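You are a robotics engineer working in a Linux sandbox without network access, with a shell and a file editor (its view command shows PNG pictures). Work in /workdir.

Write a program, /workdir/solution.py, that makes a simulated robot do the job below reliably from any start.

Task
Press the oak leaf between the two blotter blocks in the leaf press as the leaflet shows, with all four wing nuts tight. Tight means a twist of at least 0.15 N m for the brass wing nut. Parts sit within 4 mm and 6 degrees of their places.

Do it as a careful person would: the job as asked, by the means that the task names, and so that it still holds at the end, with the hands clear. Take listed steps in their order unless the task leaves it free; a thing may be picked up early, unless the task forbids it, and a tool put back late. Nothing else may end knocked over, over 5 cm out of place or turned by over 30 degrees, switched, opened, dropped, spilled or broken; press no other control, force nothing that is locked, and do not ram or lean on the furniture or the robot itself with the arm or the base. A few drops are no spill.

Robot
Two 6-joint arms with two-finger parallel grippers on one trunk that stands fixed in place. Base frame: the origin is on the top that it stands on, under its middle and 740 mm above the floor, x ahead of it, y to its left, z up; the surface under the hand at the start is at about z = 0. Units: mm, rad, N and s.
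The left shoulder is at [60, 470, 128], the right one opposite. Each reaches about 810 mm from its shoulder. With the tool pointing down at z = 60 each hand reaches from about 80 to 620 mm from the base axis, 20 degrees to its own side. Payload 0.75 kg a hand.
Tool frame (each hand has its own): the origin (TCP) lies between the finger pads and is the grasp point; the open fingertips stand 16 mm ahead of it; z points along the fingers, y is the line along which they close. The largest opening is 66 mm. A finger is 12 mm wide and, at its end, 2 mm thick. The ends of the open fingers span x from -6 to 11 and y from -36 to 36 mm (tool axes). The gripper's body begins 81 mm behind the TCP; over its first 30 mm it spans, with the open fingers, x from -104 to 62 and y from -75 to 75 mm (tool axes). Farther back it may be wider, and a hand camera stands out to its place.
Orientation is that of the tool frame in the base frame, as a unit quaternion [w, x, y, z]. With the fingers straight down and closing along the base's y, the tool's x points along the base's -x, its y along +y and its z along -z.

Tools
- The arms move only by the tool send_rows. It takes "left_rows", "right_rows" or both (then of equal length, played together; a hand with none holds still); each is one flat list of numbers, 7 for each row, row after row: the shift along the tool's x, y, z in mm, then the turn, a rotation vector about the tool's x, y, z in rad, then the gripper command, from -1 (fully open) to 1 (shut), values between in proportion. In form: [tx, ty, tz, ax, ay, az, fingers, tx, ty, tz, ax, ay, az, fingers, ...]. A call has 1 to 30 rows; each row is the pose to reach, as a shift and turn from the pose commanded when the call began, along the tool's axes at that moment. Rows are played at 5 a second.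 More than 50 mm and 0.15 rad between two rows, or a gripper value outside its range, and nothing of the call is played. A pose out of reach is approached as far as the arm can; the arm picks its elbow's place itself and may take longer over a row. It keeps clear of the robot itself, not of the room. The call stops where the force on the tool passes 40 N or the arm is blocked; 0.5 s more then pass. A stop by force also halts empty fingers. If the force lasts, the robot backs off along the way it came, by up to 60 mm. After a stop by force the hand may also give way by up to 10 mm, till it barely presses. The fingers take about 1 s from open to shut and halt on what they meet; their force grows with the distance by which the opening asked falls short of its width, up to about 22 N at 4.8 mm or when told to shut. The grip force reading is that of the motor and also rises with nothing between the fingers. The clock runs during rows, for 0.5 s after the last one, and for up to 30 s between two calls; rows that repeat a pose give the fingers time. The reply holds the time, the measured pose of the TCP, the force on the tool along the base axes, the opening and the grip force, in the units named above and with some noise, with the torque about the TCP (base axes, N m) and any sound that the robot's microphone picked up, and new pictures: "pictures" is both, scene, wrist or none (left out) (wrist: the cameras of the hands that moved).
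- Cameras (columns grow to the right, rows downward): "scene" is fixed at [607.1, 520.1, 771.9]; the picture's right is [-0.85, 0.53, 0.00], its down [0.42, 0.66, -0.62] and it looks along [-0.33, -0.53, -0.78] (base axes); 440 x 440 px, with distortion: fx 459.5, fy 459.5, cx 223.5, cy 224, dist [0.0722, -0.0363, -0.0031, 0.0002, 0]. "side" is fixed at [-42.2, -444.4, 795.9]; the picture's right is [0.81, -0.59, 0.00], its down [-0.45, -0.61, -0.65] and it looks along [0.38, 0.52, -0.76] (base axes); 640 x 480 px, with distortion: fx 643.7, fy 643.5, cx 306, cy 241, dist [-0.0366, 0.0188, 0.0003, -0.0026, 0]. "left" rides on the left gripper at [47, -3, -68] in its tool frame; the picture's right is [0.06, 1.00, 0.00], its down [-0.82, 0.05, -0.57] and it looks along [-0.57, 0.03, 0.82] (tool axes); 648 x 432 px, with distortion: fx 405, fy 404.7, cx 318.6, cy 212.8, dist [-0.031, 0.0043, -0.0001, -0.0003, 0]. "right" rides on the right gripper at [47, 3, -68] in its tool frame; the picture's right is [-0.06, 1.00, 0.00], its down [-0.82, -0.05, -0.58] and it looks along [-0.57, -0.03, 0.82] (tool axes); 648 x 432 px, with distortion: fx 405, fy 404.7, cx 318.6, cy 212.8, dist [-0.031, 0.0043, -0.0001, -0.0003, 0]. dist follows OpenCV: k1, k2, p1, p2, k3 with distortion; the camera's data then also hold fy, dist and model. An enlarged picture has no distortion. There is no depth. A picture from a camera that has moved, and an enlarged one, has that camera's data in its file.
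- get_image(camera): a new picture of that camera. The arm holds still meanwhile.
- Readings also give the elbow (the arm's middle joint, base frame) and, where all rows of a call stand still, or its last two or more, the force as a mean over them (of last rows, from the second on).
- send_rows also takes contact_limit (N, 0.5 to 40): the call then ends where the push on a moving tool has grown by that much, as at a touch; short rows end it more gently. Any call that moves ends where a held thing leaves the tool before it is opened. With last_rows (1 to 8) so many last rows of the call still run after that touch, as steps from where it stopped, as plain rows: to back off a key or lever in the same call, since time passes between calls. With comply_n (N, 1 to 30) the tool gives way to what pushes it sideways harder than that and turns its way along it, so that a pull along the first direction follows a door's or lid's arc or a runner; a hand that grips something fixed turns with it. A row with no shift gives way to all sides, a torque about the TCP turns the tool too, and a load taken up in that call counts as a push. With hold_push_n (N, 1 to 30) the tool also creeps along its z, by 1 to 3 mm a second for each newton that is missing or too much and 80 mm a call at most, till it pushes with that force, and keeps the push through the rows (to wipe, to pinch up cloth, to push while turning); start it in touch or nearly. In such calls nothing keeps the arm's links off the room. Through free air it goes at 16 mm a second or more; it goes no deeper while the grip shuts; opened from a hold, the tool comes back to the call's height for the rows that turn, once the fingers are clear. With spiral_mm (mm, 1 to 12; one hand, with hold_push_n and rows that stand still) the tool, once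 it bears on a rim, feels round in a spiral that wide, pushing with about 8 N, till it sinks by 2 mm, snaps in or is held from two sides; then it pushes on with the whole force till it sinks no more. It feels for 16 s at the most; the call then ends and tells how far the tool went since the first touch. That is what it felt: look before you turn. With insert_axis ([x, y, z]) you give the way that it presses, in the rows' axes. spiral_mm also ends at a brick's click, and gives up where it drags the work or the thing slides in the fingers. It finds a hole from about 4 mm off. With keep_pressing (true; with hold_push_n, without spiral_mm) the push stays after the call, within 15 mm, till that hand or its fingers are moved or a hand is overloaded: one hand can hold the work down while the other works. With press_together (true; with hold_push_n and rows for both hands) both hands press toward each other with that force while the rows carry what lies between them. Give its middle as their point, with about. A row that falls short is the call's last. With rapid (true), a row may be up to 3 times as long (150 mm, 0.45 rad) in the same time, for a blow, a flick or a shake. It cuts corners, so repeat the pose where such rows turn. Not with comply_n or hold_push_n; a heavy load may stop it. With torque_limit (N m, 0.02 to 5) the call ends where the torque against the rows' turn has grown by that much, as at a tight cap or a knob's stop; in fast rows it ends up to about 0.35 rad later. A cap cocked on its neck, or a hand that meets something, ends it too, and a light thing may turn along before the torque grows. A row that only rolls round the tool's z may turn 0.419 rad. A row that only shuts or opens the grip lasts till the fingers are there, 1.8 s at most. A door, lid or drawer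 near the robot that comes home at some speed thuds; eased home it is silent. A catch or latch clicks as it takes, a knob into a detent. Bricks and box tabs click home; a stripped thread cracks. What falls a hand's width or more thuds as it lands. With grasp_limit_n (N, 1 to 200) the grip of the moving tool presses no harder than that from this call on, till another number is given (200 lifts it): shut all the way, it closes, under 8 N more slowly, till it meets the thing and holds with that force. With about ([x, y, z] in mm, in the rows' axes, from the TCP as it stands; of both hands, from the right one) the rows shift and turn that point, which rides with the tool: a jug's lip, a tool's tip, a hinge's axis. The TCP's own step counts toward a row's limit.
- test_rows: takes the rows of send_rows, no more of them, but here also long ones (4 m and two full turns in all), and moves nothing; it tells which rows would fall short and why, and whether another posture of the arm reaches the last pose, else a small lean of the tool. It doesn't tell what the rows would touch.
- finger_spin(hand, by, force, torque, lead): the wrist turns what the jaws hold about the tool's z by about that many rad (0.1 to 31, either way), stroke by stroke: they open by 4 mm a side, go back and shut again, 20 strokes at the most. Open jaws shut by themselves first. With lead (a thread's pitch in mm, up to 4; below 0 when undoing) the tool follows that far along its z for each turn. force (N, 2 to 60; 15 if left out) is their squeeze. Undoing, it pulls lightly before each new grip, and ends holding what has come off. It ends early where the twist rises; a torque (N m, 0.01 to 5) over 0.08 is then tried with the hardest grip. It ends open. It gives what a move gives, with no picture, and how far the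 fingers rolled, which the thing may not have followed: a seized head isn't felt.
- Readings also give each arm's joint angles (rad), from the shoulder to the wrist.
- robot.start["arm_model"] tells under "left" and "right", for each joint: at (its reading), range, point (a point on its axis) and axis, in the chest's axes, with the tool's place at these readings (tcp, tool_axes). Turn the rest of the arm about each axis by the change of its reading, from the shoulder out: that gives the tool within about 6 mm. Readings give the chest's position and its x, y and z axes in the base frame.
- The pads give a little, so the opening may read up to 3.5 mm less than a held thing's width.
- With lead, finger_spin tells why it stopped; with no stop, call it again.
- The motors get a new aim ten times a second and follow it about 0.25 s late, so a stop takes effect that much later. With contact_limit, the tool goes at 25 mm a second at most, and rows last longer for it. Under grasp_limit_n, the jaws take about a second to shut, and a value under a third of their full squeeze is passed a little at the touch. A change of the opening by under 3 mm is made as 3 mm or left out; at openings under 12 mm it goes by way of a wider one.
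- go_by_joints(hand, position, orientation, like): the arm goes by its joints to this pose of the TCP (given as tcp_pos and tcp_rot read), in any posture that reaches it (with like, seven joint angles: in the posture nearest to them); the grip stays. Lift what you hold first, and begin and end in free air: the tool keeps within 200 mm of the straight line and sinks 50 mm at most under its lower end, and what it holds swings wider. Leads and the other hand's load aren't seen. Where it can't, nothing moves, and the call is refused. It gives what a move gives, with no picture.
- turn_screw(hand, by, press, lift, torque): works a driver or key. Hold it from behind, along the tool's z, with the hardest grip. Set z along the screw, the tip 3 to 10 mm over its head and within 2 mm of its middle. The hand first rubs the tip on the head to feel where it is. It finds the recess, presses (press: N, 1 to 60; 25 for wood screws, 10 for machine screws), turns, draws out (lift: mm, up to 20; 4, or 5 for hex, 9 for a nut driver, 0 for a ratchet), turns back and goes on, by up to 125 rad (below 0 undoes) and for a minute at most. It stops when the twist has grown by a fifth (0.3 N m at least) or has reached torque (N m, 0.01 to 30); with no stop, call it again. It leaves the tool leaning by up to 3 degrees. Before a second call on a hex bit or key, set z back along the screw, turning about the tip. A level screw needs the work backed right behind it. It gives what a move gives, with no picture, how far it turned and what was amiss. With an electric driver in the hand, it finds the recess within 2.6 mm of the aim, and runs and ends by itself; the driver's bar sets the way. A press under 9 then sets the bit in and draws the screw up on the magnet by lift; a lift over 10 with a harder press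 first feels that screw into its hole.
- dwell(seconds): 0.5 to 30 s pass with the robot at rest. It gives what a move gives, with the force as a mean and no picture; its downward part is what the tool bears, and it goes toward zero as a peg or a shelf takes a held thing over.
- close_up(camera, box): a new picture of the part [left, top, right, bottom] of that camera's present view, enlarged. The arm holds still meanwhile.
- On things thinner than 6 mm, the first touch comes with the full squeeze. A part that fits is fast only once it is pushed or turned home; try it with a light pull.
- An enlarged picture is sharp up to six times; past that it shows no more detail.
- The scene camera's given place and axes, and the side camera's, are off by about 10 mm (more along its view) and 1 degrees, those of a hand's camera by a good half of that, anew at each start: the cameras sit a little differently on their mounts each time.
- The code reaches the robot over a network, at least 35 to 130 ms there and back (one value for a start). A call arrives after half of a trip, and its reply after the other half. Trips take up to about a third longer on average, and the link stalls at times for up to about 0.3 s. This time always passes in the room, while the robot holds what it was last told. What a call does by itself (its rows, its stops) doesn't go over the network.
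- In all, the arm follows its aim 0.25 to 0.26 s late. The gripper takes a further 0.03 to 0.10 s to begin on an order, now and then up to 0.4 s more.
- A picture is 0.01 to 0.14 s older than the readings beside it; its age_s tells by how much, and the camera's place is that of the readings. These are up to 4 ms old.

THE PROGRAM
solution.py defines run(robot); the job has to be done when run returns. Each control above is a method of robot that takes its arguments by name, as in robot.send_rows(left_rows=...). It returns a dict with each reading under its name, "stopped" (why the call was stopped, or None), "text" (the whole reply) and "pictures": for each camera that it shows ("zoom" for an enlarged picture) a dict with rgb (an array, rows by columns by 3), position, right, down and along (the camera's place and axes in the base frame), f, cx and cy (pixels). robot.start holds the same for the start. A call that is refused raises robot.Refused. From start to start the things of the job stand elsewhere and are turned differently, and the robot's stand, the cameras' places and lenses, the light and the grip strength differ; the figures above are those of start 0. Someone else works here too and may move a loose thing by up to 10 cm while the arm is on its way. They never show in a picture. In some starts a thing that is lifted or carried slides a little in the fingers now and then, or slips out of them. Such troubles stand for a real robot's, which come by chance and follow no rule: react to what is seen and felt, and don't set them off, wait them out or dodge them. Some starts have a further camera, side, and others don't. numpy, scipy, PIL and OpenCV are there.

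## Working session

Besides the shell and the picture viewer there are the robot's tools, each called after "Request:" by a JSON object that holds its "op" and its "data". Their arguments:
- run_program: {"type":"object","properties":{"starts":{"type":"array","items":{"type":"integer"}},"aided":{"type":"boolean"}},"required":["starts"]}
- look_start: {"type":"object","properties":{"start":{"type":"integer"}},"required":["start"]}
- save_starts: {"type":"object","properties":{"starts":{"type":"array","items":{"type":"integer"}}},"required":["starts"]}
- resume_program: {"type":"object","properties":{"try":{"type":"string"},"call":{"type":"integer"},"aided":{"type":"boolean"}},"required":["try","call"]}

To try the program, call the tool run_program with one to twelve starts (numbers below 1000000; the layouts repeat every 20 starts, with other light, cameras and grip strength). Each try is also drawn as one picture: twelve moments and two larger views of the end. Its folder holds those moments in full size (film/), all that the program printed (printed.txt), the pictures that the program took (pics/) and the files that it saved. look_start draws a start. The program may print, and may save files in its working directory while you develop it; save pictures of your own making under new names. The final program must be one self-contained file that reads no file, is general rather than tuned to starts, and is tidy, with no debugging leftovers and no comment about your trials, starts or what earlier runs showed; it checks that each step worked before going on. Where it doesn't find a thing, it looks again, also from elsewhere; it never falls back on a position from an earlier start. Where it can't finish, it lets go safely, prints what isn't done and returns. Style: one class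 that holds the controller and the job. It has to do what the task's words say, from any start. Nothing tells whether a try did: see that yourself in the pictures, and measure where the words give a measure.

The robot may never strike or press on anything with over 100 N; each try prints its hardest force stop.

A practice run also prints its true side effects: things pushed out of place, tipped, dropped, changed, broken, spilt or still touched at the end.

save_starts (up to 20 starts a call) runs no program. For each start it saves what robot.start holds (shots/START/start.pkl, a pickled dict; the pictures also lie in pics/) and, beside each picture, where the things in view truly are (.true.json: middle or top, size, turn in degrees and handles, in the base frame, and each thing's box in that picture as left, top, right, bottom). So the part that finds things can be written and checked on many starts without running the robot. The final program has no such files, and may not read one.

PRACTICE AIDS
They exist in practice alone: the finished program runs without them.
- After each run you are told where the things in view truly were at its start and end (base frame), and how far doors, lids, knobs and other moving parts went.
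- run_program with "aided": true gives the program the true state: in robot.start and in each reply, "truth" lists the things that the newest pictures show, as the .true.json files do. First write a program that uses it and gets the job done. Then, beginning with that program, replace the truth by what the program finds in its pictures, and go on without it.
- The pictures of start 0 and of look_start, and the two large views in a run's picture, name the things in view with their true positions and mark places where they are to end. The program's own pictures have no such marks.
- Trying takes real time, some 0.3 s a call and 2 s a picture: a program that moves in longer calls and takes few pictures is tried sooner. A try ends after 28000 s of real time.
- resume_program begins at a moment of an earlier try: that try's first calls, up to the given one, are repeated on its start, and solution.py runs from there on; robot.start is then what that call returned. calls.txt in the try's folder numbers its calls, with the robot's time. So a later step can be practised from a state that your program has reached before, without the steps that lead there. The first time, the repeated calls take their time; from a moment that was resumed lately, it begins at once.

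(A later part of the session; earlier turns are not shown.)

```bash
cd /workdir && cat p3_models.py p4_space.py p5_control.py
```

```text
# ---------------------------------------------------------------------------------- parts
# A flat part's frame lies in the middle of its top face, x along its length. A nut's frame lies
# in the middle of its boss's top face, x along its wings and z the way they point.

BOARD_TOP, BASE_TOP = 9., 30.
STUDS = rectangle(89, 39)
STUD_HEIGHT, STUD_RADIUS, HOLE_RADIUS = 41.5, 3., 3.75
PLATE_THICKNESS, BLOTTER_THICKNESS, BASE_THICKNESS = 14., 9., 21.
BOSS_RADIUS, BOSS_HEIGHT, BORE_RADIUS, WING_HALF = 7.5, 10., 3.4, 1.8
PITCH = 1.
RUN_DOWN = 2 * np.pi * 5.6 / PITCH  # the turn that leaves a nut half a millimetre short of tight
BACKLASH = .35  # how far the fingers roll before they meet the wings
TWIST = .33  # N m to tighten to, since the nuts take load off each other and friction adds to the reading
WING_TIP = 5.5  # the height of the flats at the wings' ends
WING = np.array([(6.9, -7), (12.2, -4.4), (17.5, 1.8), (17.9, 3.7), (17.9, 7.4), (17, 9.7),
                 (14.7, 10.8), (11, 10.8), (9.6, 9.6), (5.7, 0)])
KNOB_HEIGHT = 23.
KNOB = np.array([(15.6 * np.cos(a), KNOB_HEIGHT + 10.3 * np.sin(a)) for a in np.linspace(-1.2, 1.2, 7)])
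LEAF = np.array([(-55.7, 1), (-46, 6.8), (-40, 9.6), (-34, 11), (-30, 10.3), (-28, 9), (-20, 15.5),
                 (-12.5, 19.8), (-7, 21), (-2, 19.5), (1, 16.5), (2, 14.3), (10, 21.8), (15, 25),
                 (19.5, 26.1), (24, 24.5), (28, 20), (29.8, 15.2), (35, 21), (41.5, 23.2), (47, 21),
                 (52, 15.5), (55.4, 9.5), (58, 11), (62, 9.7), (66, 5), (67.5, 0)]) * 1.01 - [5.65, 0]
LOBES = [(13.9, -1, 52), (-12.6, -1, 43), (36.3, -1, 47)]


def slab_edges(half_length, half_width, thickness, eye):
    """A slab's top edges that face away from the eye, those that face it, and its visible feet."""
    far, near = [np.zeros((0, 6))], [np.zeros((0, 6))]
    corners = rectangle(half_length, half_width)
    for a, b in zip(corners, np.roll(corners, -1, 0)):
        (far if np.cross(b - a, eye - a)[2] > 0 else near).append(along([a, b], 4, False)[1:-1])
    near = np.vstack(near)
    return np.vstack(far), near, near - [0, 0, thickness, 0, 0, 0]


def stud_edges(eye, lowest):
    sides = []
    for stud in STUDS:
        aside = np.cross([0, 0, 1], eye - stud)
        aside *= STUD_RADIUS / norm(aside)
        low, high = stud + [0, 0, lowest], stud + [0, 0, STUD_HEIGHT - 2]
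        sides += [along([low + aside, high + aside], 3, False),
                  along([high - aside, low - aside], 3, False)]
    return np.vstack(sides)


def base_model(eye):
    far, _, _ = slab_edges(105, 55, BASE_THICKNESS, eye)
    return [(along(rectangle(76.2, 30.3), 4), "line", (1, 0, 0), .06),
            (far, "step", (0, 1, 0), .03), (stud_edges(eye, 6), "step", (.2, -1, -1), .08)]


def blotter_model(eye):
    far, near, feet = slab_edges(74, 28, BLOTTER_THICKNESS, eye)
    return [(far, "step", (1, -.5, -.5), .15), (near, "step", (1, 0, 0), .08),
            (feet, "step", (.3, -1, -1), .15)]


def leaf_model(eye):
    outline = np.vstack([LEAF * [1, -1], LEAF[-2::-1]])
    edges = along(np.c_[outline, np.full(len(outline), -.5)], 2)
    return [(edges[::2], "step", (0, 1, .3), .08), (edges[1::2], "any", (.5, 1, 1), .07)]


def plate_model(eye):
    far, near, _ = slab_edges(105, 55, PLATE_THICKNESS, eye)
    holes = np.vstack([along(circle(HOLE_RADIUS, 0, stud), 1.6) for stud in STUDS])
    return [(far, "any", (.5, 1, 1), .05), (near, "step", (1, 0, 0), .15),
            (holes, "step", (-1, 0, 0), .25), (knob_edges(eye), "any", (.5, 1, 1), .15)]


def knob_edges(eye):
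    return silhouette([np.vstack([circle(*ring) for ring in KNOB])], eye, 3)


def stud_model(eye):
    """A stud above the top plate, in the frame of its tip."""
    stud = np.vstack([circle(STUD_RADIUS, -.4), circle(STUD_RADIUS, -7)])
    return [(silhouette([stud], eye, .8), "step", (.2, -1, -1), .08)]


def nut_solids():
    boss = np.vstack([circle(BOSS_RADIUS, 0), circle(BOSS_RADIUS, -BOSS_HEIGHT)])
    wing = np.vstack([np.insert(WING, 1, y, axis=1) for y in (WING_HALF, -WING_HALF)])
    return [boss, wing, wing * [-1, 1, 1]]


NUT = nut_solids()
NUT_POINTS = np.vstack(NUT)


def nut_model(eye):
    edges, rise = [silhouette(NUT, eye, 1.2)], eye[2] / norm(eye)
    if rise > .6 or rise < -.4:
        edges.append(along(circle(BORE_RADIUS, 0 if rise > 0 else -BOSS_HEIGHT), 1.2))
    return [(np.vstack(edges), "any", (.6, 1, 1), .15)]


def nut_poses(x, y, floor):
    """The ways in which a nut can stand or lie around this point."""
    poses = [level(x, y, floor + BOSS_HEIGHT, yaw) for yaw in np.arange(18) * np.pi / 18]
    for pitch, height in ((90, 7.3), (110, 6.8)):
        poses += [level(x, y, floor + height, yaw) @ turn(x=np.radians(pitch))
                  for yaw in np.arange(30) * np.pi / 15]
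    return poses


def finger_model(gap):
    """The outline of the fingers' ends, in the tool frame, as the hand's own camera sees it."""
    corners = np.array([[16.8, 16.5, -19], [9.6, 1.65, 16], [9.6, 0, 16], [-.4, 0, 16],
                        [-13.1, 3.5, -19]]) + [0, gap / 2, 0]
    samples = np.vstack([along(corners, 1.2, False), along(corners[::-1] * [1, -1, 1], 1.2, False)])
    return lambda eye: [(samples, "step", (-1, 0, 0), .15)]


def box_points(half_length, half_width, thickness):
    rim = along(rectangle(half_length, half_width), 20)[:, :3]
    rim = np.vstack([rim, rectangle(half_length, half_width)])
    return np.vstack([rim, rim - [0, 0, thickness]])


def make_part(name, model, points, handles, squeeze, weight=0., **more):
    """`points` span its body. A handle is a place to grip it: x, z and the width there."""
    return SimpleNamespace(name=name, model=model, points=points, thickness=-points[:, 2].min(),
                           handles=handles, squeeze=squeeze, weight=weight,
                           T=None, home=None, tried=[], misses=0, **more)


def make_blotter(name):
    return make_part(name, blotter_model, box_points(74, 28, BLOTTER_THICKNESS),
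                     [(x, -2, 56) for x in (0, -22, 22, -44, 44)], 10, rest=30, period=np.pi, depth=4.5)


def make_leaf():
    return make_part("leaf", leaf_model, box_points(62, 26, 2), LOBES, 10,
                     rest=23, period=2 * np.pi, depth=5.5)


def make_plate():
    return make_part("top plate", plate_model, box_points(105, 55, PLATE_THICKNESS),
                     [(0, KNOB_HEIGHT, 31)], 200, 1.4, rest=33, period=np.pi, depth=8)


def make_nut(T):
    nut = make_part("wing nut", nut_model, NUT_POINTS, [(0, WING_TIP, 35.8)], 15)
    nut.T, nut.seen = T, False
    return nut


def make_grip(T, width, push=0, side=0):
    """The tool's pose in a part's frame, the part's width there, how far to press the fingers on
    the ground, and for a grip on the faces, from which side it comes."""
    return SimpleNamespace(T=T, width=width, opening=min(max(width + 11, 24), OPEN), push=push, side=side)


def grasp(point, yaw, lean, depth, aside=3.):
    """The tool's pose with a point `depth` behind the fingers' ends and `aside` towards the camera."""
    return level(*point, yaw) @ DOWN @ turn(y=lean) @ shift(-aside, 0, depth - 16)

# ---------------------------------------------------------------------------------- space

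MIDDLE = [(290, 30), (250, 110), (300, -70), (390, 50), (200, 0)]  # where to look for the press
SIDE = [(320, 250), (240, 250), (420, 270), (320, 140), (320, 370)]  # and for parts, on the left
STAGES = [(x, y) for x in (-45, 0, 45) for y in (-38, 38)] + [(-85, 0), (85, 0)]  # on the top plate


def finger_solids(gap):
    """The corners of both fingers in the tool frame."""
    finger = np.array([[9.6, 0, 16], [-.4, 0, 16], [9.6, 1.7, 16], [-.4, 1.7, 16], [23, 29, -50],
                       [-24, 29, -50], [-24, 6.5, -50], [23, 6.5, -50]]) + [0, gap / 2, 0]
    return [finger, finger * [1, -1, 1]]


@lru_cache
def hand_points(gap):
    """Points on the outside of the hand, in the tool frame."""
    points = [along(rectangle(83, 75, z) - [21, 0, 0], 20)[:, :3] for z in (-81, -130)]
    points += [rectangle(14, 14, -64) + [54, 0, 0], circle(50, -200)]
    for finger in finger_solids(gap):
        edges = np.linspace(finger[:4], finger[[7, 6, 4, 5]], 14)
        points += [*edges, *(edges[:, ::2] + edges[:, 1::2]) / 2]
    return np.vstack(points)


class Trouble(Exception):
    """A step did not work."""


class LeafPress:
    """The controller of both arms and the job."""

    def __init__(self, robot):
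        self.robot = robot
        self.arms = self.left, self.right = [make_arm(name, robot.start) for name in ("left", "right")]
        self.calibrated = False
        self.base = None  # the pose of the press base
        self.parts = [make_blotter("lower blotter"), make_leaf(), make_blotter("upper blotter"), make_plate()]
        self.stack = []  # those of the flat parts that are in the press
        self.doubt = False  # whether something went wrong since the stack was last checked
        self.loose = []  # the nuts that were seen lying about
        self.fallen = []  # the places where nuts fell
        self.mounted = {}  # for each stud with a nut, the nut's pose in the base's frame
        self.turned = {}  # and how far that nut has been turned on
        self.rota, self.tight = [0, 2, 1, 3], set()  # the order of tightening, and the nuts that hold
        self.wall = 465.  # the leaflet's foot is beyond this x

    # ------------------------------------------------------------------------- controller

    def tool(self, arm):
        """The true pose of the tool."""
        return forward(arm, arm.q + arm.offset)

    def read(self, reply, arm):
        w, *xyz = reply[arm.name + "_tcp_rot"]
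        T = pose(reply[arm.name + "_tcp_pos"], Rotation.from_quat([*xyz, w]).as_matrix())
        arm.q = inverse(arm, T, np.array(reply[arm.name + "_joint angles"])[JOINTS] * arm.sign)
        arm.gap, arm.twist = reply[arm.name + "_finger_gap"], reply[arm.name + "_wrist_torque"][2]
        return reply

    def anchor(self, arm):
        """Command a known pose that keeps the arm where it is, for later rows to count from."""
        arm.command = arm.q + droop(arm, arm.q)[0]
        T = forward(arm, arm.command)
        *xyz, w = Rotation.from_matrix(T[:3, :3]).as_quat().tolist()
        self.read(self.robot.go_by_joints(hand=arm.name, position=T[:3, 3].tolist(), orientation=[w, *xyz],
                                          like=np.insert(arm.command * arm.sign, 2, 0).tolist()), arm)

    def play(self, arm, rows, **options):
        """Send rows of a shift, a turn and the fingers' opening, and tell why they stopped."""
        rows = np.array(rows, float)
        rows[:, 6] = np.clip((33 - rows[:, 6]) / 33.8, -1, 1)
        reply = self.robot.send_rows(**{arm.name + "_rows": rows.ravel().tolist()}, **options)
        self.read(reply, arm)
        return reply["stopped"] or ("out of reach" if "out of reach" in reply["text"] else None)

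    def send(self, arm, commands, **options):
        """Send joint commands as rows, with more rows in between where a step is too long."""
        chain = [arm.command]
        for command in commands:
            step = untwist(inv(forward(arm, chain[-1])) @ forward(arm, command))
            count = int(max(norm(step[:3]) / 46, norm(step[3:]) / .14)) + 1
            chain += list(np.linspace(chain[-1], command, count + 1)[1:])
        for first in range(1, len(chain), 30):
            origin, part = inv(forward(arm, arm.command)), chain[first:first + 30]
            stopped = self.play(arm, [[*untwist(origin @ forward(arm, command)), arm.opening]
                                      for command in part], **options)
            if stopped:
                raise Trouble(f"the {arm.name} arm was stopped: {stopped}")
            arm.command = part[-1]

    def move(self, arm, *goals, speed=1.):
        """Go along straight lines through these true poses, making up for the joints' friction."""
        held, slack = arm.q + arm.offset, arm.command - arm.q - droop(arm, arm.q)[0]
        commands = []
        for q in route(arm, held, goals, speed):
            middle, band = droop(arm, q)
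            moving = abs(q - held) > 1.5e-3
            slack = np.where(moving, np.sign(q - held) * band, np.clip(slack, -band, band))
            held = np.where(moving, q, held)
            commands.append(q - arm.offset + middle + slack)
        arm.parked = False
        self.send(arm, commands)

    def roll(self, arm, angle, step=.4, **options):
        """Turn the hand about its own axis, and tell whether it was stopped."""
        angles = np.linspace(0, angle, int(abs(angle) / step) + 2)[1:]
        stopped = self.play(arm, [[0, 0, 0, 0, 0, a, arm.opening] for a in angles], **options)
        arm.command = arm.command + angle * ROLL
        if stopped:
            self.anchor(arm)
        return stopped

    def lift(self, arm, height, speed=.5):
        self.move(arm, shift(z=height) @ self.tool(arm), speed=speed)

    def trim(self, arm, goal, tolerance):
        """Take out the last millimetres sideways with the wrist, whose joints stick least."""
        def miss(q):
            T = forward(arm, q + arm.offset)
            return np.r_[goal[:2, 3] - T[:2, 3], 60 * yaw_of(goal @ inv(T))]

        command = arm.q + droop(arm, arm.q)[0]
        for attempt in range(5):
            error = miss(arm.q)
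            if attempt and norm(error) < tolerance:
                break
            J = np.transpose([error - miss(arm.q + d) for d in np.eye(6)[3:] * 1e-4]) / 1e-4
            command = command + np.r_[0, 0, 0, np.linalg.solve(J.T @ J + 100 * np.eye(3), J.T @ error)]
            self.send(arm, [command])
            self.send(arm, [command] * 2)

    def approach(self, arm, goal, tolerance=.5):
        """Come down to a pose slowly and exactly."""
        if self.tool(arm)[2, 3] > goal[2, 3] + 22:
            self.move(arm, shift(z=14) @ goal)
        self.move(arm, goal, speed=.3)
        if tolerance:
            self.trim(arm, goal, tolerance)

    def sink(self, arm, goal, height, push):
        """Come down the last millimetres by the shoulder alone, so as not to stray sideways."""
        per_mm = SHOULDER / norm((goal[:3, 3] - arm.shoulder)[:2])
        self.approach(arm, forward(arm, inverse(arm, goal, arm.q) - height * per_mm), .4)
        LOG(" hover", untwist(inv(goal) @ self.tool(arm)) * [1, 1, 1, 57, 57, 57])
        way = droop(arm, arm.q)[1] * SHOULDER + (self.tool(arm)[2, 3] - goal[2, 3] + push) * per_mm
        self.send(arm, np.linspace(arm.command, arm.command + way, int(height + push) + 2)[1:])
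        LOG(" sunk", untwist(inv(goal) @ self.tool(arm)) * [1, 1, 1, 57, 57, 57])

    def set_gap(self, arm, opening, **options):
        arm.opening = opening
        self.send(arm, [arm.command] * 2, **options)

    # ------------------------------------------------------------------------- free space

    def top(self):
        """The pose of the uppermost face in the press."""
        return self.base @ shift(z=sum(part.thickness for part in self.stack))

    def closed(self):
        return any(part.model is plate_model for part in self.stack)

    def tip(self, stud):
        return apply(self.base, STUDS[stud] + [0, 0, STUD_HEIGHT])

    def posts(self):
        """The top and the radius of everything that sticks up."""
        nuts = [nut.T for nut in self.loose] + [self.base @ T for T in self.mounted.values()]
        posts = [(self.tip(stud), STUD_RADIUS) for stud in range(4)]
        posts += [(T[:3, 3] + [0, 0, 11], 18) for T in nuts]
        return posts + [(apply(self.top(), [0, 0, KNOB_HEIGHT + 10]), 16)] * self.closed()

    def room(self, T, gap, floor=BOARD_TOP, load=np.zeros((0, 3))):
        """How far a hand at T and its load keep off the floor, the press, the leaflet and the pole."""
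        points = np.vstack([hand_points(gap), load])
        x, y, z = apply(T, points).T
        if (x - .7 * z > self.wall).any() or (np.hypot(x + .25 * z - 10, y) < 60).any():
            return -np.inf
        distances = [z - floor]
        if self.base is not None:
            local = apply(inv(self.top()) @ T, points)
            distances.append(np.c_[abs(local[:, :2]) - [105, 55], local[:, 2]].max(1))
            distances += [np.maximum(np.hypot(x - top[0], y - top[1]) - radius, z - top[2]) - 2
                          for top, radius in self.posts()]
        return (np.min(distances, 0) - .05 * np.maximum(16 - points[:, 2], 0)).min()

    def travel(self, arm, goal):
        """Go to a pose, as low over the things on the way as is safe."""
        for other in self.arms:
            if other is not arm and not other.parked:
                self.park(other)
        self.cross(arm, goal)

    def cross(self, arm, goal):
        here = self.tool(arm)
        load = apply(arm.load.held, arm.load.points) if arm.load else np.zeros((0, 3))
        for height in range(60, 200, 12):
            up, over = (shift(z=max(height - T[2, 3], 0)) @ T for T in (here, goal))
            if all(self.room(forward(arm, q), arm.gap, 36, load) > 11
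                   for q in route(arm, inverse(arm, up, arm.q), [over], 1.5)):
                break
        self.move(arm, *[T for T, end in ((up, here), (over, goal)) if T[2, 3] > end[2, 3] + 2], goal)

    def park(self, arm):
        self.cross(arm, level(270, 340 * arm.side, 200, 0) @ DOWN)
        arm.parked = True

    # ---------------------------------------------------------------------------- looking

    def aim(self, view):
        """Put a view where the calibration says that its camera was."""
        view.tool = forward(view.arm, view.q + view.arm.offset)
        view.T = view.tool @ view.arm.camera
        return view

    def look(self, arm):
        """A view of the hand's camera, with the fingers masked."""
        view = make_view(self.robot.get_image(camera=arm.name)["pictures"][arm.name])
        axes = (view.T @ inv(arm.mount))[:3, :3]  # given more finely than in the arm's readings
        arm.q = inverse(arm, pose(forward(arm, arm.q)[:3, 3], axes), arm.q)
        view.arm, view.q = arm, arm.q
        self.aim(view)
        return hide(view, *apply(view.tool, finger_solids(arm.gap)))

    def viewpoints(self, arm, point, distance):
        """The tool poses in reach from which the camera has this point in the middle of its view."""
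        poses = []
        for yaw in np.arange(0, 2 * np.pi, np.pi / 12):
            for pitch in np.radians([-10, 0, 10, 20, 35]):
                T = level(*point, yaw) @ DOWN @ turn(y=pitch)
                T = T @ shift(*-apply(arm.camera, [0, 0, distance]))
                if stretch(arm, T) < 580 and strain(arm, T)[1] < np.inf and self.room(T, 66, 110) > 0:
                    poses.append(T)
        return poses

    def overlook(self, arm, point, distance, *views):
        """Look at a point as steeply from above as the arm can, from elsewhere than these views."""
        def cost(T):
            (q, awkward), camera = strain(arm, T), T @ arm.camera
            alike = sum(max(120 - norm(camera[:3, 3] - view.T[:3, 3]), 0) for view in views)
            return 6 * camera[2, 2] + .5 * awkward + .15 * norm(q - arm.q) + .1 * alike

        poses = self.viewpoints(arm, point, distance)
        if poses:
            self.travel(arm, min(poses, key=cost))
        if arm.gap < 60:
            self.set_gap(arm, OPEN)
        return self.look(arm)

    # ------------------------------------------------------------------------ calibration

    def fit_fingers(self, arm):
        """Measure where the camera sits by how it sees its own fingers."""
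        self.anchor(arm)
        self.set_gap(arm, OPEN)
        view = make_view(self.robot.get_image(camera=arm.name)["pictures"][arm.name])
        tool = forward(arm, arm.q)
        arm.mount = inv(tool) @ view.T
        found = best(fit([view], finger_model(arm.gap), tool, [10, 10, 12, .008, .008, .008],
                         (40, 30, 20, 12, 6, 4, 3), tool @ shift(*d))
                     for d in product((-10, 0, 10), (-8, 0, 8), (-16, -5, 5, 16)))
        if found.share < .75:
            raise Trouble(f"the {arm.name} camera does not see its fingers")
        arm.fingers_seen = inv(view.T) @ found.T, whitener(found, [.1, .1, .2, .002, .002, .002])
        arm.camera = inv(arm.fingers_seen[0])

    def sight_base(self, view, guesses):
        """The view with the base's pose as its camera sees it, in a list that may be empty."""
        found = best(fit([view], base_model, guess, [15, 15, 15, .08, .08, .1], WIDE) for guess in guesses)
        if found is None or found.share < .8 or found.support < 110:
            return []
        if self.base is None:
            self.base = level(*found.T[:2, 3], BASE_TOP, yaw_of(found.T))
        return [(view, inv(view.T) @ found.T, whitener(found, [.3, .3, .4, .002, .002, .0015]))]

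    def base_candidates(self, view):
        guesses = candidates(view, base_model, on_plane(view, view.K[:2, 2], BASE_TOP), 3)
        return guesses if self.base is None else [same_way(T, self.base) for T in guesses] + [self.base]

    def calibrate(self, sightings):
        """Fit the joints' offsets, the cameras' mounts and the base's pose to views of the base."""
        spread = np.r_[np.tile([.03, .008, .008, .05, .05, .05, 9, 9, 9, .01, .01, .01], 2), 50, 50, 1, 1]
        guess = level(*self.base[:2, 3], BASE_TOP, yaw_of(self.base))

        def residuals(x):
            for arm, values in zip(self.arms, x[:24].reshape(2, 12)):
                arm.offset, arm.camera = values[:6], arm.mount @ twist(values[6:])
            self.base = guess @ level(*x[24:])
            return np.concatenate(
                [x / spread]
                + [arm.fingers_seen[1] @ untwist(arm.camera @ arm.fingers_seen[0]) for arm in self.arms]
                + [weights @ untwist(inv(self.base) @ self.aim(view).T @ seen)
                   for view, seen, weights in sightings])

        x = least_squares(residuals, np.zeros(len(spread)), x_scale=spread, max_nfev=8).x
        return residuals(least_squares(residuals, x, x_scale=spread, loss="soft_l1", f_scale=2,
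                                       max_nfev=8).x)

    def survey(self):
        """Find the base and calibrate both arms on it."""
        self.base, sightings = None, []
        for arm in self.arms:
            self.fit_fingers(arm)
        for place in MIDDLE:
            if not sightings:
                view = self.overlook(self.left, (*place, BASE_TOP), 330)
                sightings = self.sight_base(view, self.base_candidates(view))
        if not sightings:
            raise Trouble("the press base was not found")
        views = [view]
        for arm in (self.right, self.left):
            poses = self.viewpoints(arm, self.base[:3, 3], 260)
            if not poses:
                raise Trouble("the press base is out of reach")
            joints = np.array([strain(arm, T)[0] for T in poses]) * [1, 1, 1, 2, 2, 1]
            chosen = [np.argmin(abs(joints[:, 3]) + abs(joints[:, 5]))]
            while len(chosen) < 5:
                chosen.append(norm(joints[:, None] - joints[chosen], axis=2).min(1).argmax())
            for k in sorted(chosen, key=lambda k: joints[k, 5] * -np.sign(arm.q[5])):
                self.travel(arm, poses[k])
                views.append(self.look(arm))
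                sightings += self.sight_base(views[-1], self.base_candidates(views[-1]))
        LOG("misfit0", np.sqrt(np.mean(self.calibrate(sightings)**2)), len(sightings), show(self.base))
        sightings = sum((self.sight_base(self.aim(view), [self.base]) for view in views), [])
        misfit = np.sqrt(np.mean(self.calibrate(sightings)**2))
        LOG("misfit", misfit, len(sightings), show(self.base))
        if misfit > 1.5 or min(sum(view.arm is arm for view, _, _ in sightings) for arm in self.arms) < 4:
            raise Trouble("the views of the press base do not agree")
        self.calibrated, self.origin = True, self.base[:2, 3]
```

```bash
cd /workdir && cat p6_job.py
```

```text
    # --------------------------------------------------------------------------- handling

    def over_press(self, points):
        return (abs(apply(inv(self.base), points)[..., :2]) < [105, 55]).all(-1)

    def floor(self, point):
        """The height of what lies under a point."""
        return self.top()[2, 3] if self.over_press(point) else BOARD_TOP

    def holds(self, arm, slack=0):
        """Whether the fingers are as far apart as their load is wide."""
        return -5.5 - slack < arm.gap - arm.load.grip.width < 3

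    def take(self, arm, part, grip):
        """Pick up a part, with the hand in front of it."""
        self.set_gap(arm, grip.opening)
        self.move(arm, part.T @ grip.T @ shift(z=-14))
        self.approach(arm, part.T @ grip.T, .7)
        if grip.push:
            self.send(arm, [inverse(arm, forward(arm, arm.command) @ shift(z=grip.push), arm.command)] * 3)
        LOG(" at", untwist(inv(part.T @ grip.T) @ self.tool(arm))[:3])
        self.set_gap(arm, SHUT, grasp_limit_n=part.squeeze)
        part.grip, part.held, arm.load = grip, inv(self.tool(arm)) @ part.T, part
        LOG(" gap", arm.gap, grip.width)
        if not self.holds(arm):
            arm.load = None
            raise Trouble(f"the fingers missed the {part.name}")
        self.lift(arm, 22)

    def inspect(self, arm):
        """Measure how the load sits in the fingers, and return the view of all else."""
        view, part = self.look(arm), arm.load
        guess = view.tool @ part.held
        found = best(fit([view], part.model, guess, [3, 3, 2, .06, .06, .06], WIDE, shift(x, y) @ guess)
                     for x, y in product((-3, 0, 3), repeat=2))
        LOG(" held", part.name, round(found.share, 2), untwist(inv(guess) @ found.T) * [1, 1, 1, 57, 57, 57], arm.gap)
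        if found.share < .35 or not self.holds(arm, 4):
            raise Trouble(f"the {part.name} has slipped")
        part.held = inv(view.tool) @ found.T
        return hide(view, apply(found.T, part.points))

    def release(self, arm, height, back=0):
        """Open the fingers a little, draw them back and take the hand up."""
        arm.load = None
        gap = arm.gap
        for more in (4.5, 11):  # in two steps, as a light part may spring aside
            self.set_gap(arm, min(gap + more, OPEN), grasp_limit_n=200)
        if back:
            self.move(arm, self.tool(arm) @ shift(z=-back), speed=.3)
        self.lift(arm, 12, .3)
        self.lift(arm, height - 12, 1)

    def put_back(self, arm):
        """Put the load back where it was taken, unless it is a nut that sits on its stud."""
        part, T = arm.load, self.tool(arm)
        if not self.holds(arm, 8):
            way = (part.T - T)[:2, 3]  # the hand went on a little after it lost the part
            part.T = shift(*T[:2, 3] + way * min(1, 45 / norm(way)), BASE_TOP)
            self.fallen += [part.T[:3, 3]] * (part.model is nut_model)
        elif all(norm(T[:3, 3] - self.tip(stud)) > 32 for stud in self.mounted):
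            self.lift(arm, max(130 - T[2, 3], 5))
            self.cross(arm, shift(z=25) @ part.T @ inv(part.held))
            with suppress(Trouble):
                self.approach(arm, shift(z=2) @ part.T @ inv(part.held), 1)
            self.anchor(arm)

    def withdraw(self):
        """Free the hands and take them away."""
        for arm in self.arms:
            if not arm.parked:
                self.anchor(arm)
                if arm.load:
                    self.put_back(arm)
                self.release(arm, 40, 15)
                self.park(arm)

    def recover(self):
        """Free the hands, and look anew for what may have moved."""
        self.withdraw()
        self.loose = []
        if self.calibrated:
            with suppress(Trouble):  # a fallen part may cover it
                self.find_press(self.nearest(self.base[:3, 3]))

    # -------------------------------------------------------------------------- the press

    def fit_press(self, view, base):
        """Fit the press as it is now to a view, beginning with the base at this pose."""
        rise = inv(self.base) @ self.top()
        if self.closed():
            view = hide(view, *[apply(base @ T, NUT_POINTS) for T in self.mounted.values()])
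            found = fit([view], plate_model, base @ rise, [5, 5, .2, .005, .005, .04], WIDE)
            found.T[2, 3] = self.top()[2, 3]
        else:
            view = hide(view, *[apply(base @ rise, box_points(74, 28, rise[2, 3]))] * bool(self.stack))
            found, rise = fit([view], base_model, base, [5, 5, 3, .01, .01, .04], WIDE), np.eye(4)
        found.T = levelled(found.T) @ inv(rise)
        return found

    def refit_press(self, view, support=30):
        """Correct the press's pose by a view, and tell whether the view shows it well enough."""
        found = self.fit_press(view, self.base)
        LOG(" press", round(found.share, 2), round(found.support), untwist(inv(self.base) @ found.T)[[0, 1, 2, 5]] * [1, 1, 1, 57])
        shown = found.share > (.55 if self.closed() else .42) and found.support > support
        if shown:
            self.base = found.T
        return shown

    def find_press(self, arm):
        """Find the press again, which may have been moved."""
        model, z = (plate_model, self.top()[2, 3]) if self.closed() else (base_model, BASE_TOP)
        for place in [self.base[:2, 3]] + MIDDLE:
            view = self.overlook(arm, (*place, z), 270)
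            fits = [self.fit_press(view, self.base)]
            if fits[0].share < .75:
                fits += [self.fit_press(view, shift(z=self.base[2, 3] - z) @ same_way(guess, self.base))
                         for guess in candidates(view, model, (*place, z), 4)]
            found = best(fits)
            moved = norm(found.T[:2, 3] - self.base[:2, 3])
            LOG(" find press", round(found.share, 2), round(found.support), show(found.T))
            if found.share > (.6 if moved > 4 else .45) and found.support > 80:
                for part in self.stack:
                    part.T = found.T @ inv(self.base) @ part.T
                self.base, self.origin = found.T, found.T[:2, 3] if moved > 20 else self.origin
                return
        raise Trouble("the press was not found")

    # ------------------------------------------------------------------ finding flat parts

    def ranked(self, part, views, guesses, spread, share):
        """The fits to views that may be this part and not a thing like it, the likeliest first."""
        others = [self.base] + [other.T for other in self.parts
                                if other is not part and other.model is part.model and other.T is not None]
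        near = (self.base if part.T is None else part.T)[:3, 3]
        whole = len(views) * sum(len(group[0]) for group in part.model(np.array([0, 0, 1e4])))
        fits = [fit(views, part.model, guess, spread, (32,) * (len(views) > 1) + WIDE[1:]) for guess in guesses]
        fits = [found for found in fits if found.share > share and found.support > .65 * share * whole
                and not any((abs(untwist(inv(same_way(T, found.T)) @ found.T))
                             < [90, 12, 5.5, .2, .1, .2]).all() for T in others)]
        return sorted(fits, key=lambda found: norm(found.T[:3, 3] - near) / 1200 - found.support / whole)

    def find_level(self, part, view, place):
        """The pose of a flat part that lies level in a view, or None."""
        guesses = candidates(view, part.model, place, 4, part.period)
        fits = self.ranked(part, [view], guesses, [8, 8, 8, .04, .04, .08], .75)
        return levelled(fits[0].T) if fits else None

    def find_slanted(self, part, views, place):
        """The pose of a flat part that lies anyhow in two views, or None."""
        spread, guesses = [20, 20, 20, .3, .3, .2], []
        for view in views:
            poses = candidates(view, part.model, place, 4, part.period)
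            poses += slanted_candidates(view, part.model, place, part.period)
            guesses += [found.T for found in self.ranked(part, [view], poses, spread, .35)[:8]]
        fits = self.ranked(part, views, guesses, spread, .55)
        LOG("  slanted", [(round(f.share, 2), round(f.support)) for f in fits])
        if not fits:
            return None
        return levelled(fits[0].T) if tilt_of(fits[0].T) < .05 else fits[0].T

    def find(self, arm, part):
        """Search for a flat part, first where it was last seen."""
        places = [(x, y * arm.side, part.rest) for x, y in SIDE]
        if part.T is not None:
            places = [part.T[:3, 3], self.top()[:3, 3]] + places
        for place in places:
            view = self.overlook(arm, place, 300)
            T = None if self.doubt else self.find_level(part, view, place)
            if T is None:
                T = self.find_slanted(part, [view, self.overlook(arm, place, 300, view)], place)
            if T is not None:
                part.T, part.home = T, levelled(T) if part.home is None else part.home
                LOG(part.name, show(T))
                return
        raise Trouble(f"the {part.name} was not found")

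    def take_stock(self):
        """See where the blotters and the leaf lie. The leaflet stands beyond them."""
        for part in self.parts[:3]:
            self.find(self.left, part)
            self.wall = max(self.wall, min(part.T[0, 3] + 65, 510))
        self.doubt = False

    # ---------------------------------------------------------------- handling flat parts

    def edge_grips(self, part, handles):
        """The grips across a flat part at these handles, each with how bad it is."""
        for x, z, width in handles:
            ends = apply(part.T, [(x, width / 2, z), (x, -width / 2, z)])
            depth = np.clip(min(end[2] - self.floor(end) for end in ends) + 1, 2, part.depth)
            push = 5 * (part.model is leaf_model and depth < part.depth)
            for yaw in np.arange(0, 2 * np.pi, np.pi / 12 if part.model is plate_model else np.pi):
                for lean in np.radians([0, 10, -10, 20, -20, 30, -30, 38]):
                    yield (make_grip(grasp((x, 0, z), yaw, lean, depth, 4), width, push),
                           8 * abs(lean) + abs(np.sin(yaw)) + abs(x) / 15)

    def face_grips(self, part):
        """The grips on both faces of a flat part, over one of its long edges, each with how bad it is."""
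        for (x, _, width), side in product(part.handles, (1, -1)):
            edge = shift(x, side * width / 2, -part.thickness / 2) @ turn(x=-side * np.pi / 2)
            for yaw, lean in product((0, np.pi), np.radians([0, 20, -20])):
                yield (make_grip(edge @ grasp((0, 0, 0), yaw, lean, 11), part.thickness, side=side),
                       2 + 4 * abs(lean) + abs(x) / 15)

    def plan_carry(self, arm, part):
        """The best grip and the best way round for a part on the stack, if it can go there at once."""
        plans = []
        for grip, bad in self.edge_grips(part, part.handles[:1]):
            for place in (shift(z=part.thickness), level(0, 0, part.thickness, np.pi)):
                poses = [shift(z=z) @ T @ grip.T for T in (part.T, self.top() @ place) for z in (7, 40)]
                cost = bad + sum(strain(arm, T)[1] for T in poses)
                if cost < np.inf and all(self.room(T, 66, 0) > -3 for T in poses):
                    plans.append((cost, grip, place))
        return min(plans, key=lambda plan: plan[0])[1:] if plans else None

    def plan_rescue(self, arm, part):
        """The best grip for a part that lies badly, and the pose in which to let it go."""
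        plans, half = [], part.points[:, 1].max()
        on_blotter = part.model is leaf_model and self.floor(part.T[:3, 3]) > BASE_TOP + 5
        grips = list(self.edge_grips(part, part.handles))
        for grip, bad in grips + list(self.face_grips(part)) * (part.model is not plate_model):
            poses = [part.T @ grip.T @ shift(z=-back) for back in (0, 10, 25, 45)]
            bad += sum(strain(arm, T)[1] for T in poses[::3]) + 4 * (np.pi - tilt_of(poses[0]))**2
            bad += 6 * sum(norm(grip.T[:3, 3] - point) < 12 for point in part.tried)
            bad += 9 * (on_blotter and grip.opening > 56)  # the fingers would close on the blotter
            if bad == np.inf:
                continue
            bad += min(min(self.room(T, grip.opening, min(BOARD_TOP, part.T[2, 3] - part.thickness))
                           for T in poses) + 1, 0)**2 / 3
            for way in (np.eye(4), FLIP):
                goal = part.home @ way
                if grip.side:  # slanted, so that it falls flat on the stack
                    goal = (self.top() @ way @ shift(y=-grip.side * half) @ turn(x=grip.side * .65)
                            @ shift(0, grip.side * half, part.thickness))
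                cost = bad + strain(arm, goal @ grip.T)[1]
                if cost < np.inf and self.room(shift(z=5) @ goal @ grip.T, grip.opening) > 0:
                    plans.append((cost, grip, goal))
        if not plans:
            raise Trouble(f"the {part.name} lies out of reach")
        LOG(" rescue", [(round(p[0], 1), p[1].side, round(p[1].T[0, 3])) for p in sorted(plans, key=lambda plan: plan[0])[:12:2]])
        return min(plans, key=lambda plan: plan[0])[1:]

    def fetch(self, arm, part, grip):
        """Pick up a flat part, after a close look unless that would show it edge on."""
        part.tried.append(grip.T[:3, 3])
        self.travel(arm, part.T @ grip.T @ shift(z=-45))
        if not grip.side:
            found = fit([self.look(arm)], part.model, part.T, [5, 5, 2, .015, .015, .05], WIDE)
            LOG(" refit", round(found.share, 2), round(found.support), untwist(inv(part.T) @ found.T) * [1, 1, 1, 57, 57, 57])
            if found.share < (.6 if len(part.tried) < 3 else .4):
                raise Trouble(f"the {part.name} has moved")
            part.T = levelled(found.T) if tilt_of(part.T) < .01 else found.T
        self.take(arm, part, grip)
        part.tried = []

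    def rescue(self, arm, part):
        """Take a part that has fallen or sits badly to where it can be gripped well."""
        grip, goal = self.plan_rescue(arm, part)
        self.fetch(arm, part, grip)
        part.T = goal
        self.lift(arm, 30)
        self.travel(arm, shift(z=30) @ goal @ inv(part.held))
        if not grip.side:
            with suppress(Trouble):  # as a part that hangs aslant has to be put down, too
                self.inspect(arm)
        self.approach(arm, shift(z=2) @ goal @ inv(part.held), 1)
        self.release(arm, 40, 25 * abs(grip.side))

    def check(self, arm, part):
        """Look at a part that was put down, and add it to the stack if it sits well."""
        self.set_gap(arm, OPEN)
        view = self.look(arm)
        found = fit([view], part.model, part.T, [4, 4, 3, .01, .01, .05], WIDE)
        if not self.refit_press(hide(view, apply(found.T, part.points))):
            raise Trouble("the press is not where it was")
        error = untwist(inv(self.top() @ part.place) @ found.T)
        LOG(" check", round(found.share, 2), error[[0, 1, 2, 5]] * [1, 1, 1, 57])
        if found.share < .6 or norm(error[:2]) > min(2.3 + .5 * part.misses, 3.5) or abs(error[5]) > .07:
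            part.misses += 1
            raise Trouble(f"the {part.name} does not sit in its place")
        self.stack.append(part)

    def review(self, arm):
        """Make sure that the uppermost part in the press still sits well."""
        if self.stack:
            self.find_press(arm)
            self.stack[-1].misses += 1
            self.check(arm, self.stack.pop())
        self.doubt = False

    def lay(self, arm, part):
        """Lay the blotter or leaf in the hand on the stack."""
        over = shift(z=self.tip(0)[2] + 16 - self.top()[2, 3]) @ self.top() @ part.place @ inv(part.held)
        aside = self.base[:2, 1] * np.sign(self.base[:2, 1] @ (arm.shoulder - self.base[:3, 3])[:2])
        self.travel(arm, shift(*55 * aside) @ over)
        found = self.fit_press(self.inspect(arm), self.base)
        LOG(" aside", round(found.share, 2), round(found.support), untwist(inv(self.base) @ found.T)[[0, 1, 5]] * [1, 1, 57])
        if found.share < .4 or norm(found.T[:3, 3] - self.base[:3, 3]) > 8:
            raise Trouble("the press is not where it was")
        self.move(arm, over, shift(z=13) @ self.top() @ part.place @ inv(part.held), speed=.7)
        if not self.refit_press(self.inspect(arm)):
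            raise Trouble("the press is not where it was")
        lowest = apply(inv(part.held), np.vstack(finger_solids(arm.gap)))[:, 2].min()
        goal = shift(z=2 + max(-lowest - part.thickness, 0)) @ self.top() @ part.place
        self.approach(arm, goal @ inv(part.held))
        LOG(" put", untwist(inv(goal) @ self.tool(arm) @ part.held) * [1, 1, 1, 57, 57, 57])
        part.T = self.top() @ part.place
        self.release(arm, 55)
        self.check(arm, part)

    def close(self, arm, plate):
        """Lower the top plate in the hand over the studs."""
        seat, studs = self.top() @ plate.place, self.tip(0)[2] - self.top()[2, 3]
        self.travel(arm, shift(z=studs + 16) @ seat @ inv(plate.held))
        self.inspect(arm)
        self.approach(arm, shift(z=studs + 5) @ seat @ inv(plate.held), .4)
        LOG(" over", untwist(inv(seat) @ self.tool(arm) @ plate.held) * [1, 1, 1, 57, 57, 57])
        self.lift(arm, -10, .15)
        LOG(" in", untwist(inv(seat) @ self.tool(arm) @ plate.held) * [1, 1, 1, 57, 57, 57])
        self.move(arm, shift(z=1.5) @ seat @ inv(plate.held), speed=.15)
        error = untwist(inv(seat) @ self.tool(arm) @ plate.held)
        LOG(" seat", error * [1, 1, 1, 57, 57, 57])
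        if error[2] > 7:
            raise Trouble("the top plate did not go over the studs")
        plate.T = seat
        self.release(arm, 50)
        found = fit([self.overlook(arm, seat[:3, 3], 250)], plate_model, seat, [4, 4, 4, .04, .04, .04], WIDE)
        LOG(" plate", round(found.share, 2), untwist(inv(seat) @ found.T) * [1, 1, 1, 57, 57, 57])
        if found.share < .55 or not self.accept_plate(plate, found.T):
            raise Trouble("the top plate does not lie flat on the blotter")

    def accept_plate(self, plate, T):
        """Add the top plate to the stack if it lies flat on it at this pose, and tell whether it does."""
        T = same_way(T, self.base)
        error = untwist(inv(self.top() @ shift(z=plate.thickness)) @ T)
        if (abs(error) < [12, 12, 4, .06, .06, .1]).all():
            self.stack.append(plate)
            self.base = level(*T[:2, 3], self.base[2, 3], yaw_of(T))
        return self.closed()

    def add_part(self, part):
        """Take the next flat part a step further on its way into the press."""
        arm = self.right if part.model is plate_model else self.left
        if arm is self.right and not self.doubt:
            self.find_press(arm)
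        self.find(arm, part)
        if arm is self.right and self.accept_plate(part, part.T):
            return
        plan = self.plan_carry(arm, part)
        if plan is None or self.over_press(apply(part.T, part.points)).any() or tilt_of(part.T) > .5 or len(part.tried) > 1:
            self.doubt = True
            self.rescue(arm, part)
        elif self.doubt:
            self.review(arm)
        else:
            grip, part.place = plan
            self.fetch(arm, part, grip)
            (self.close if arm is self.right else self.lay)(arm, part)
```

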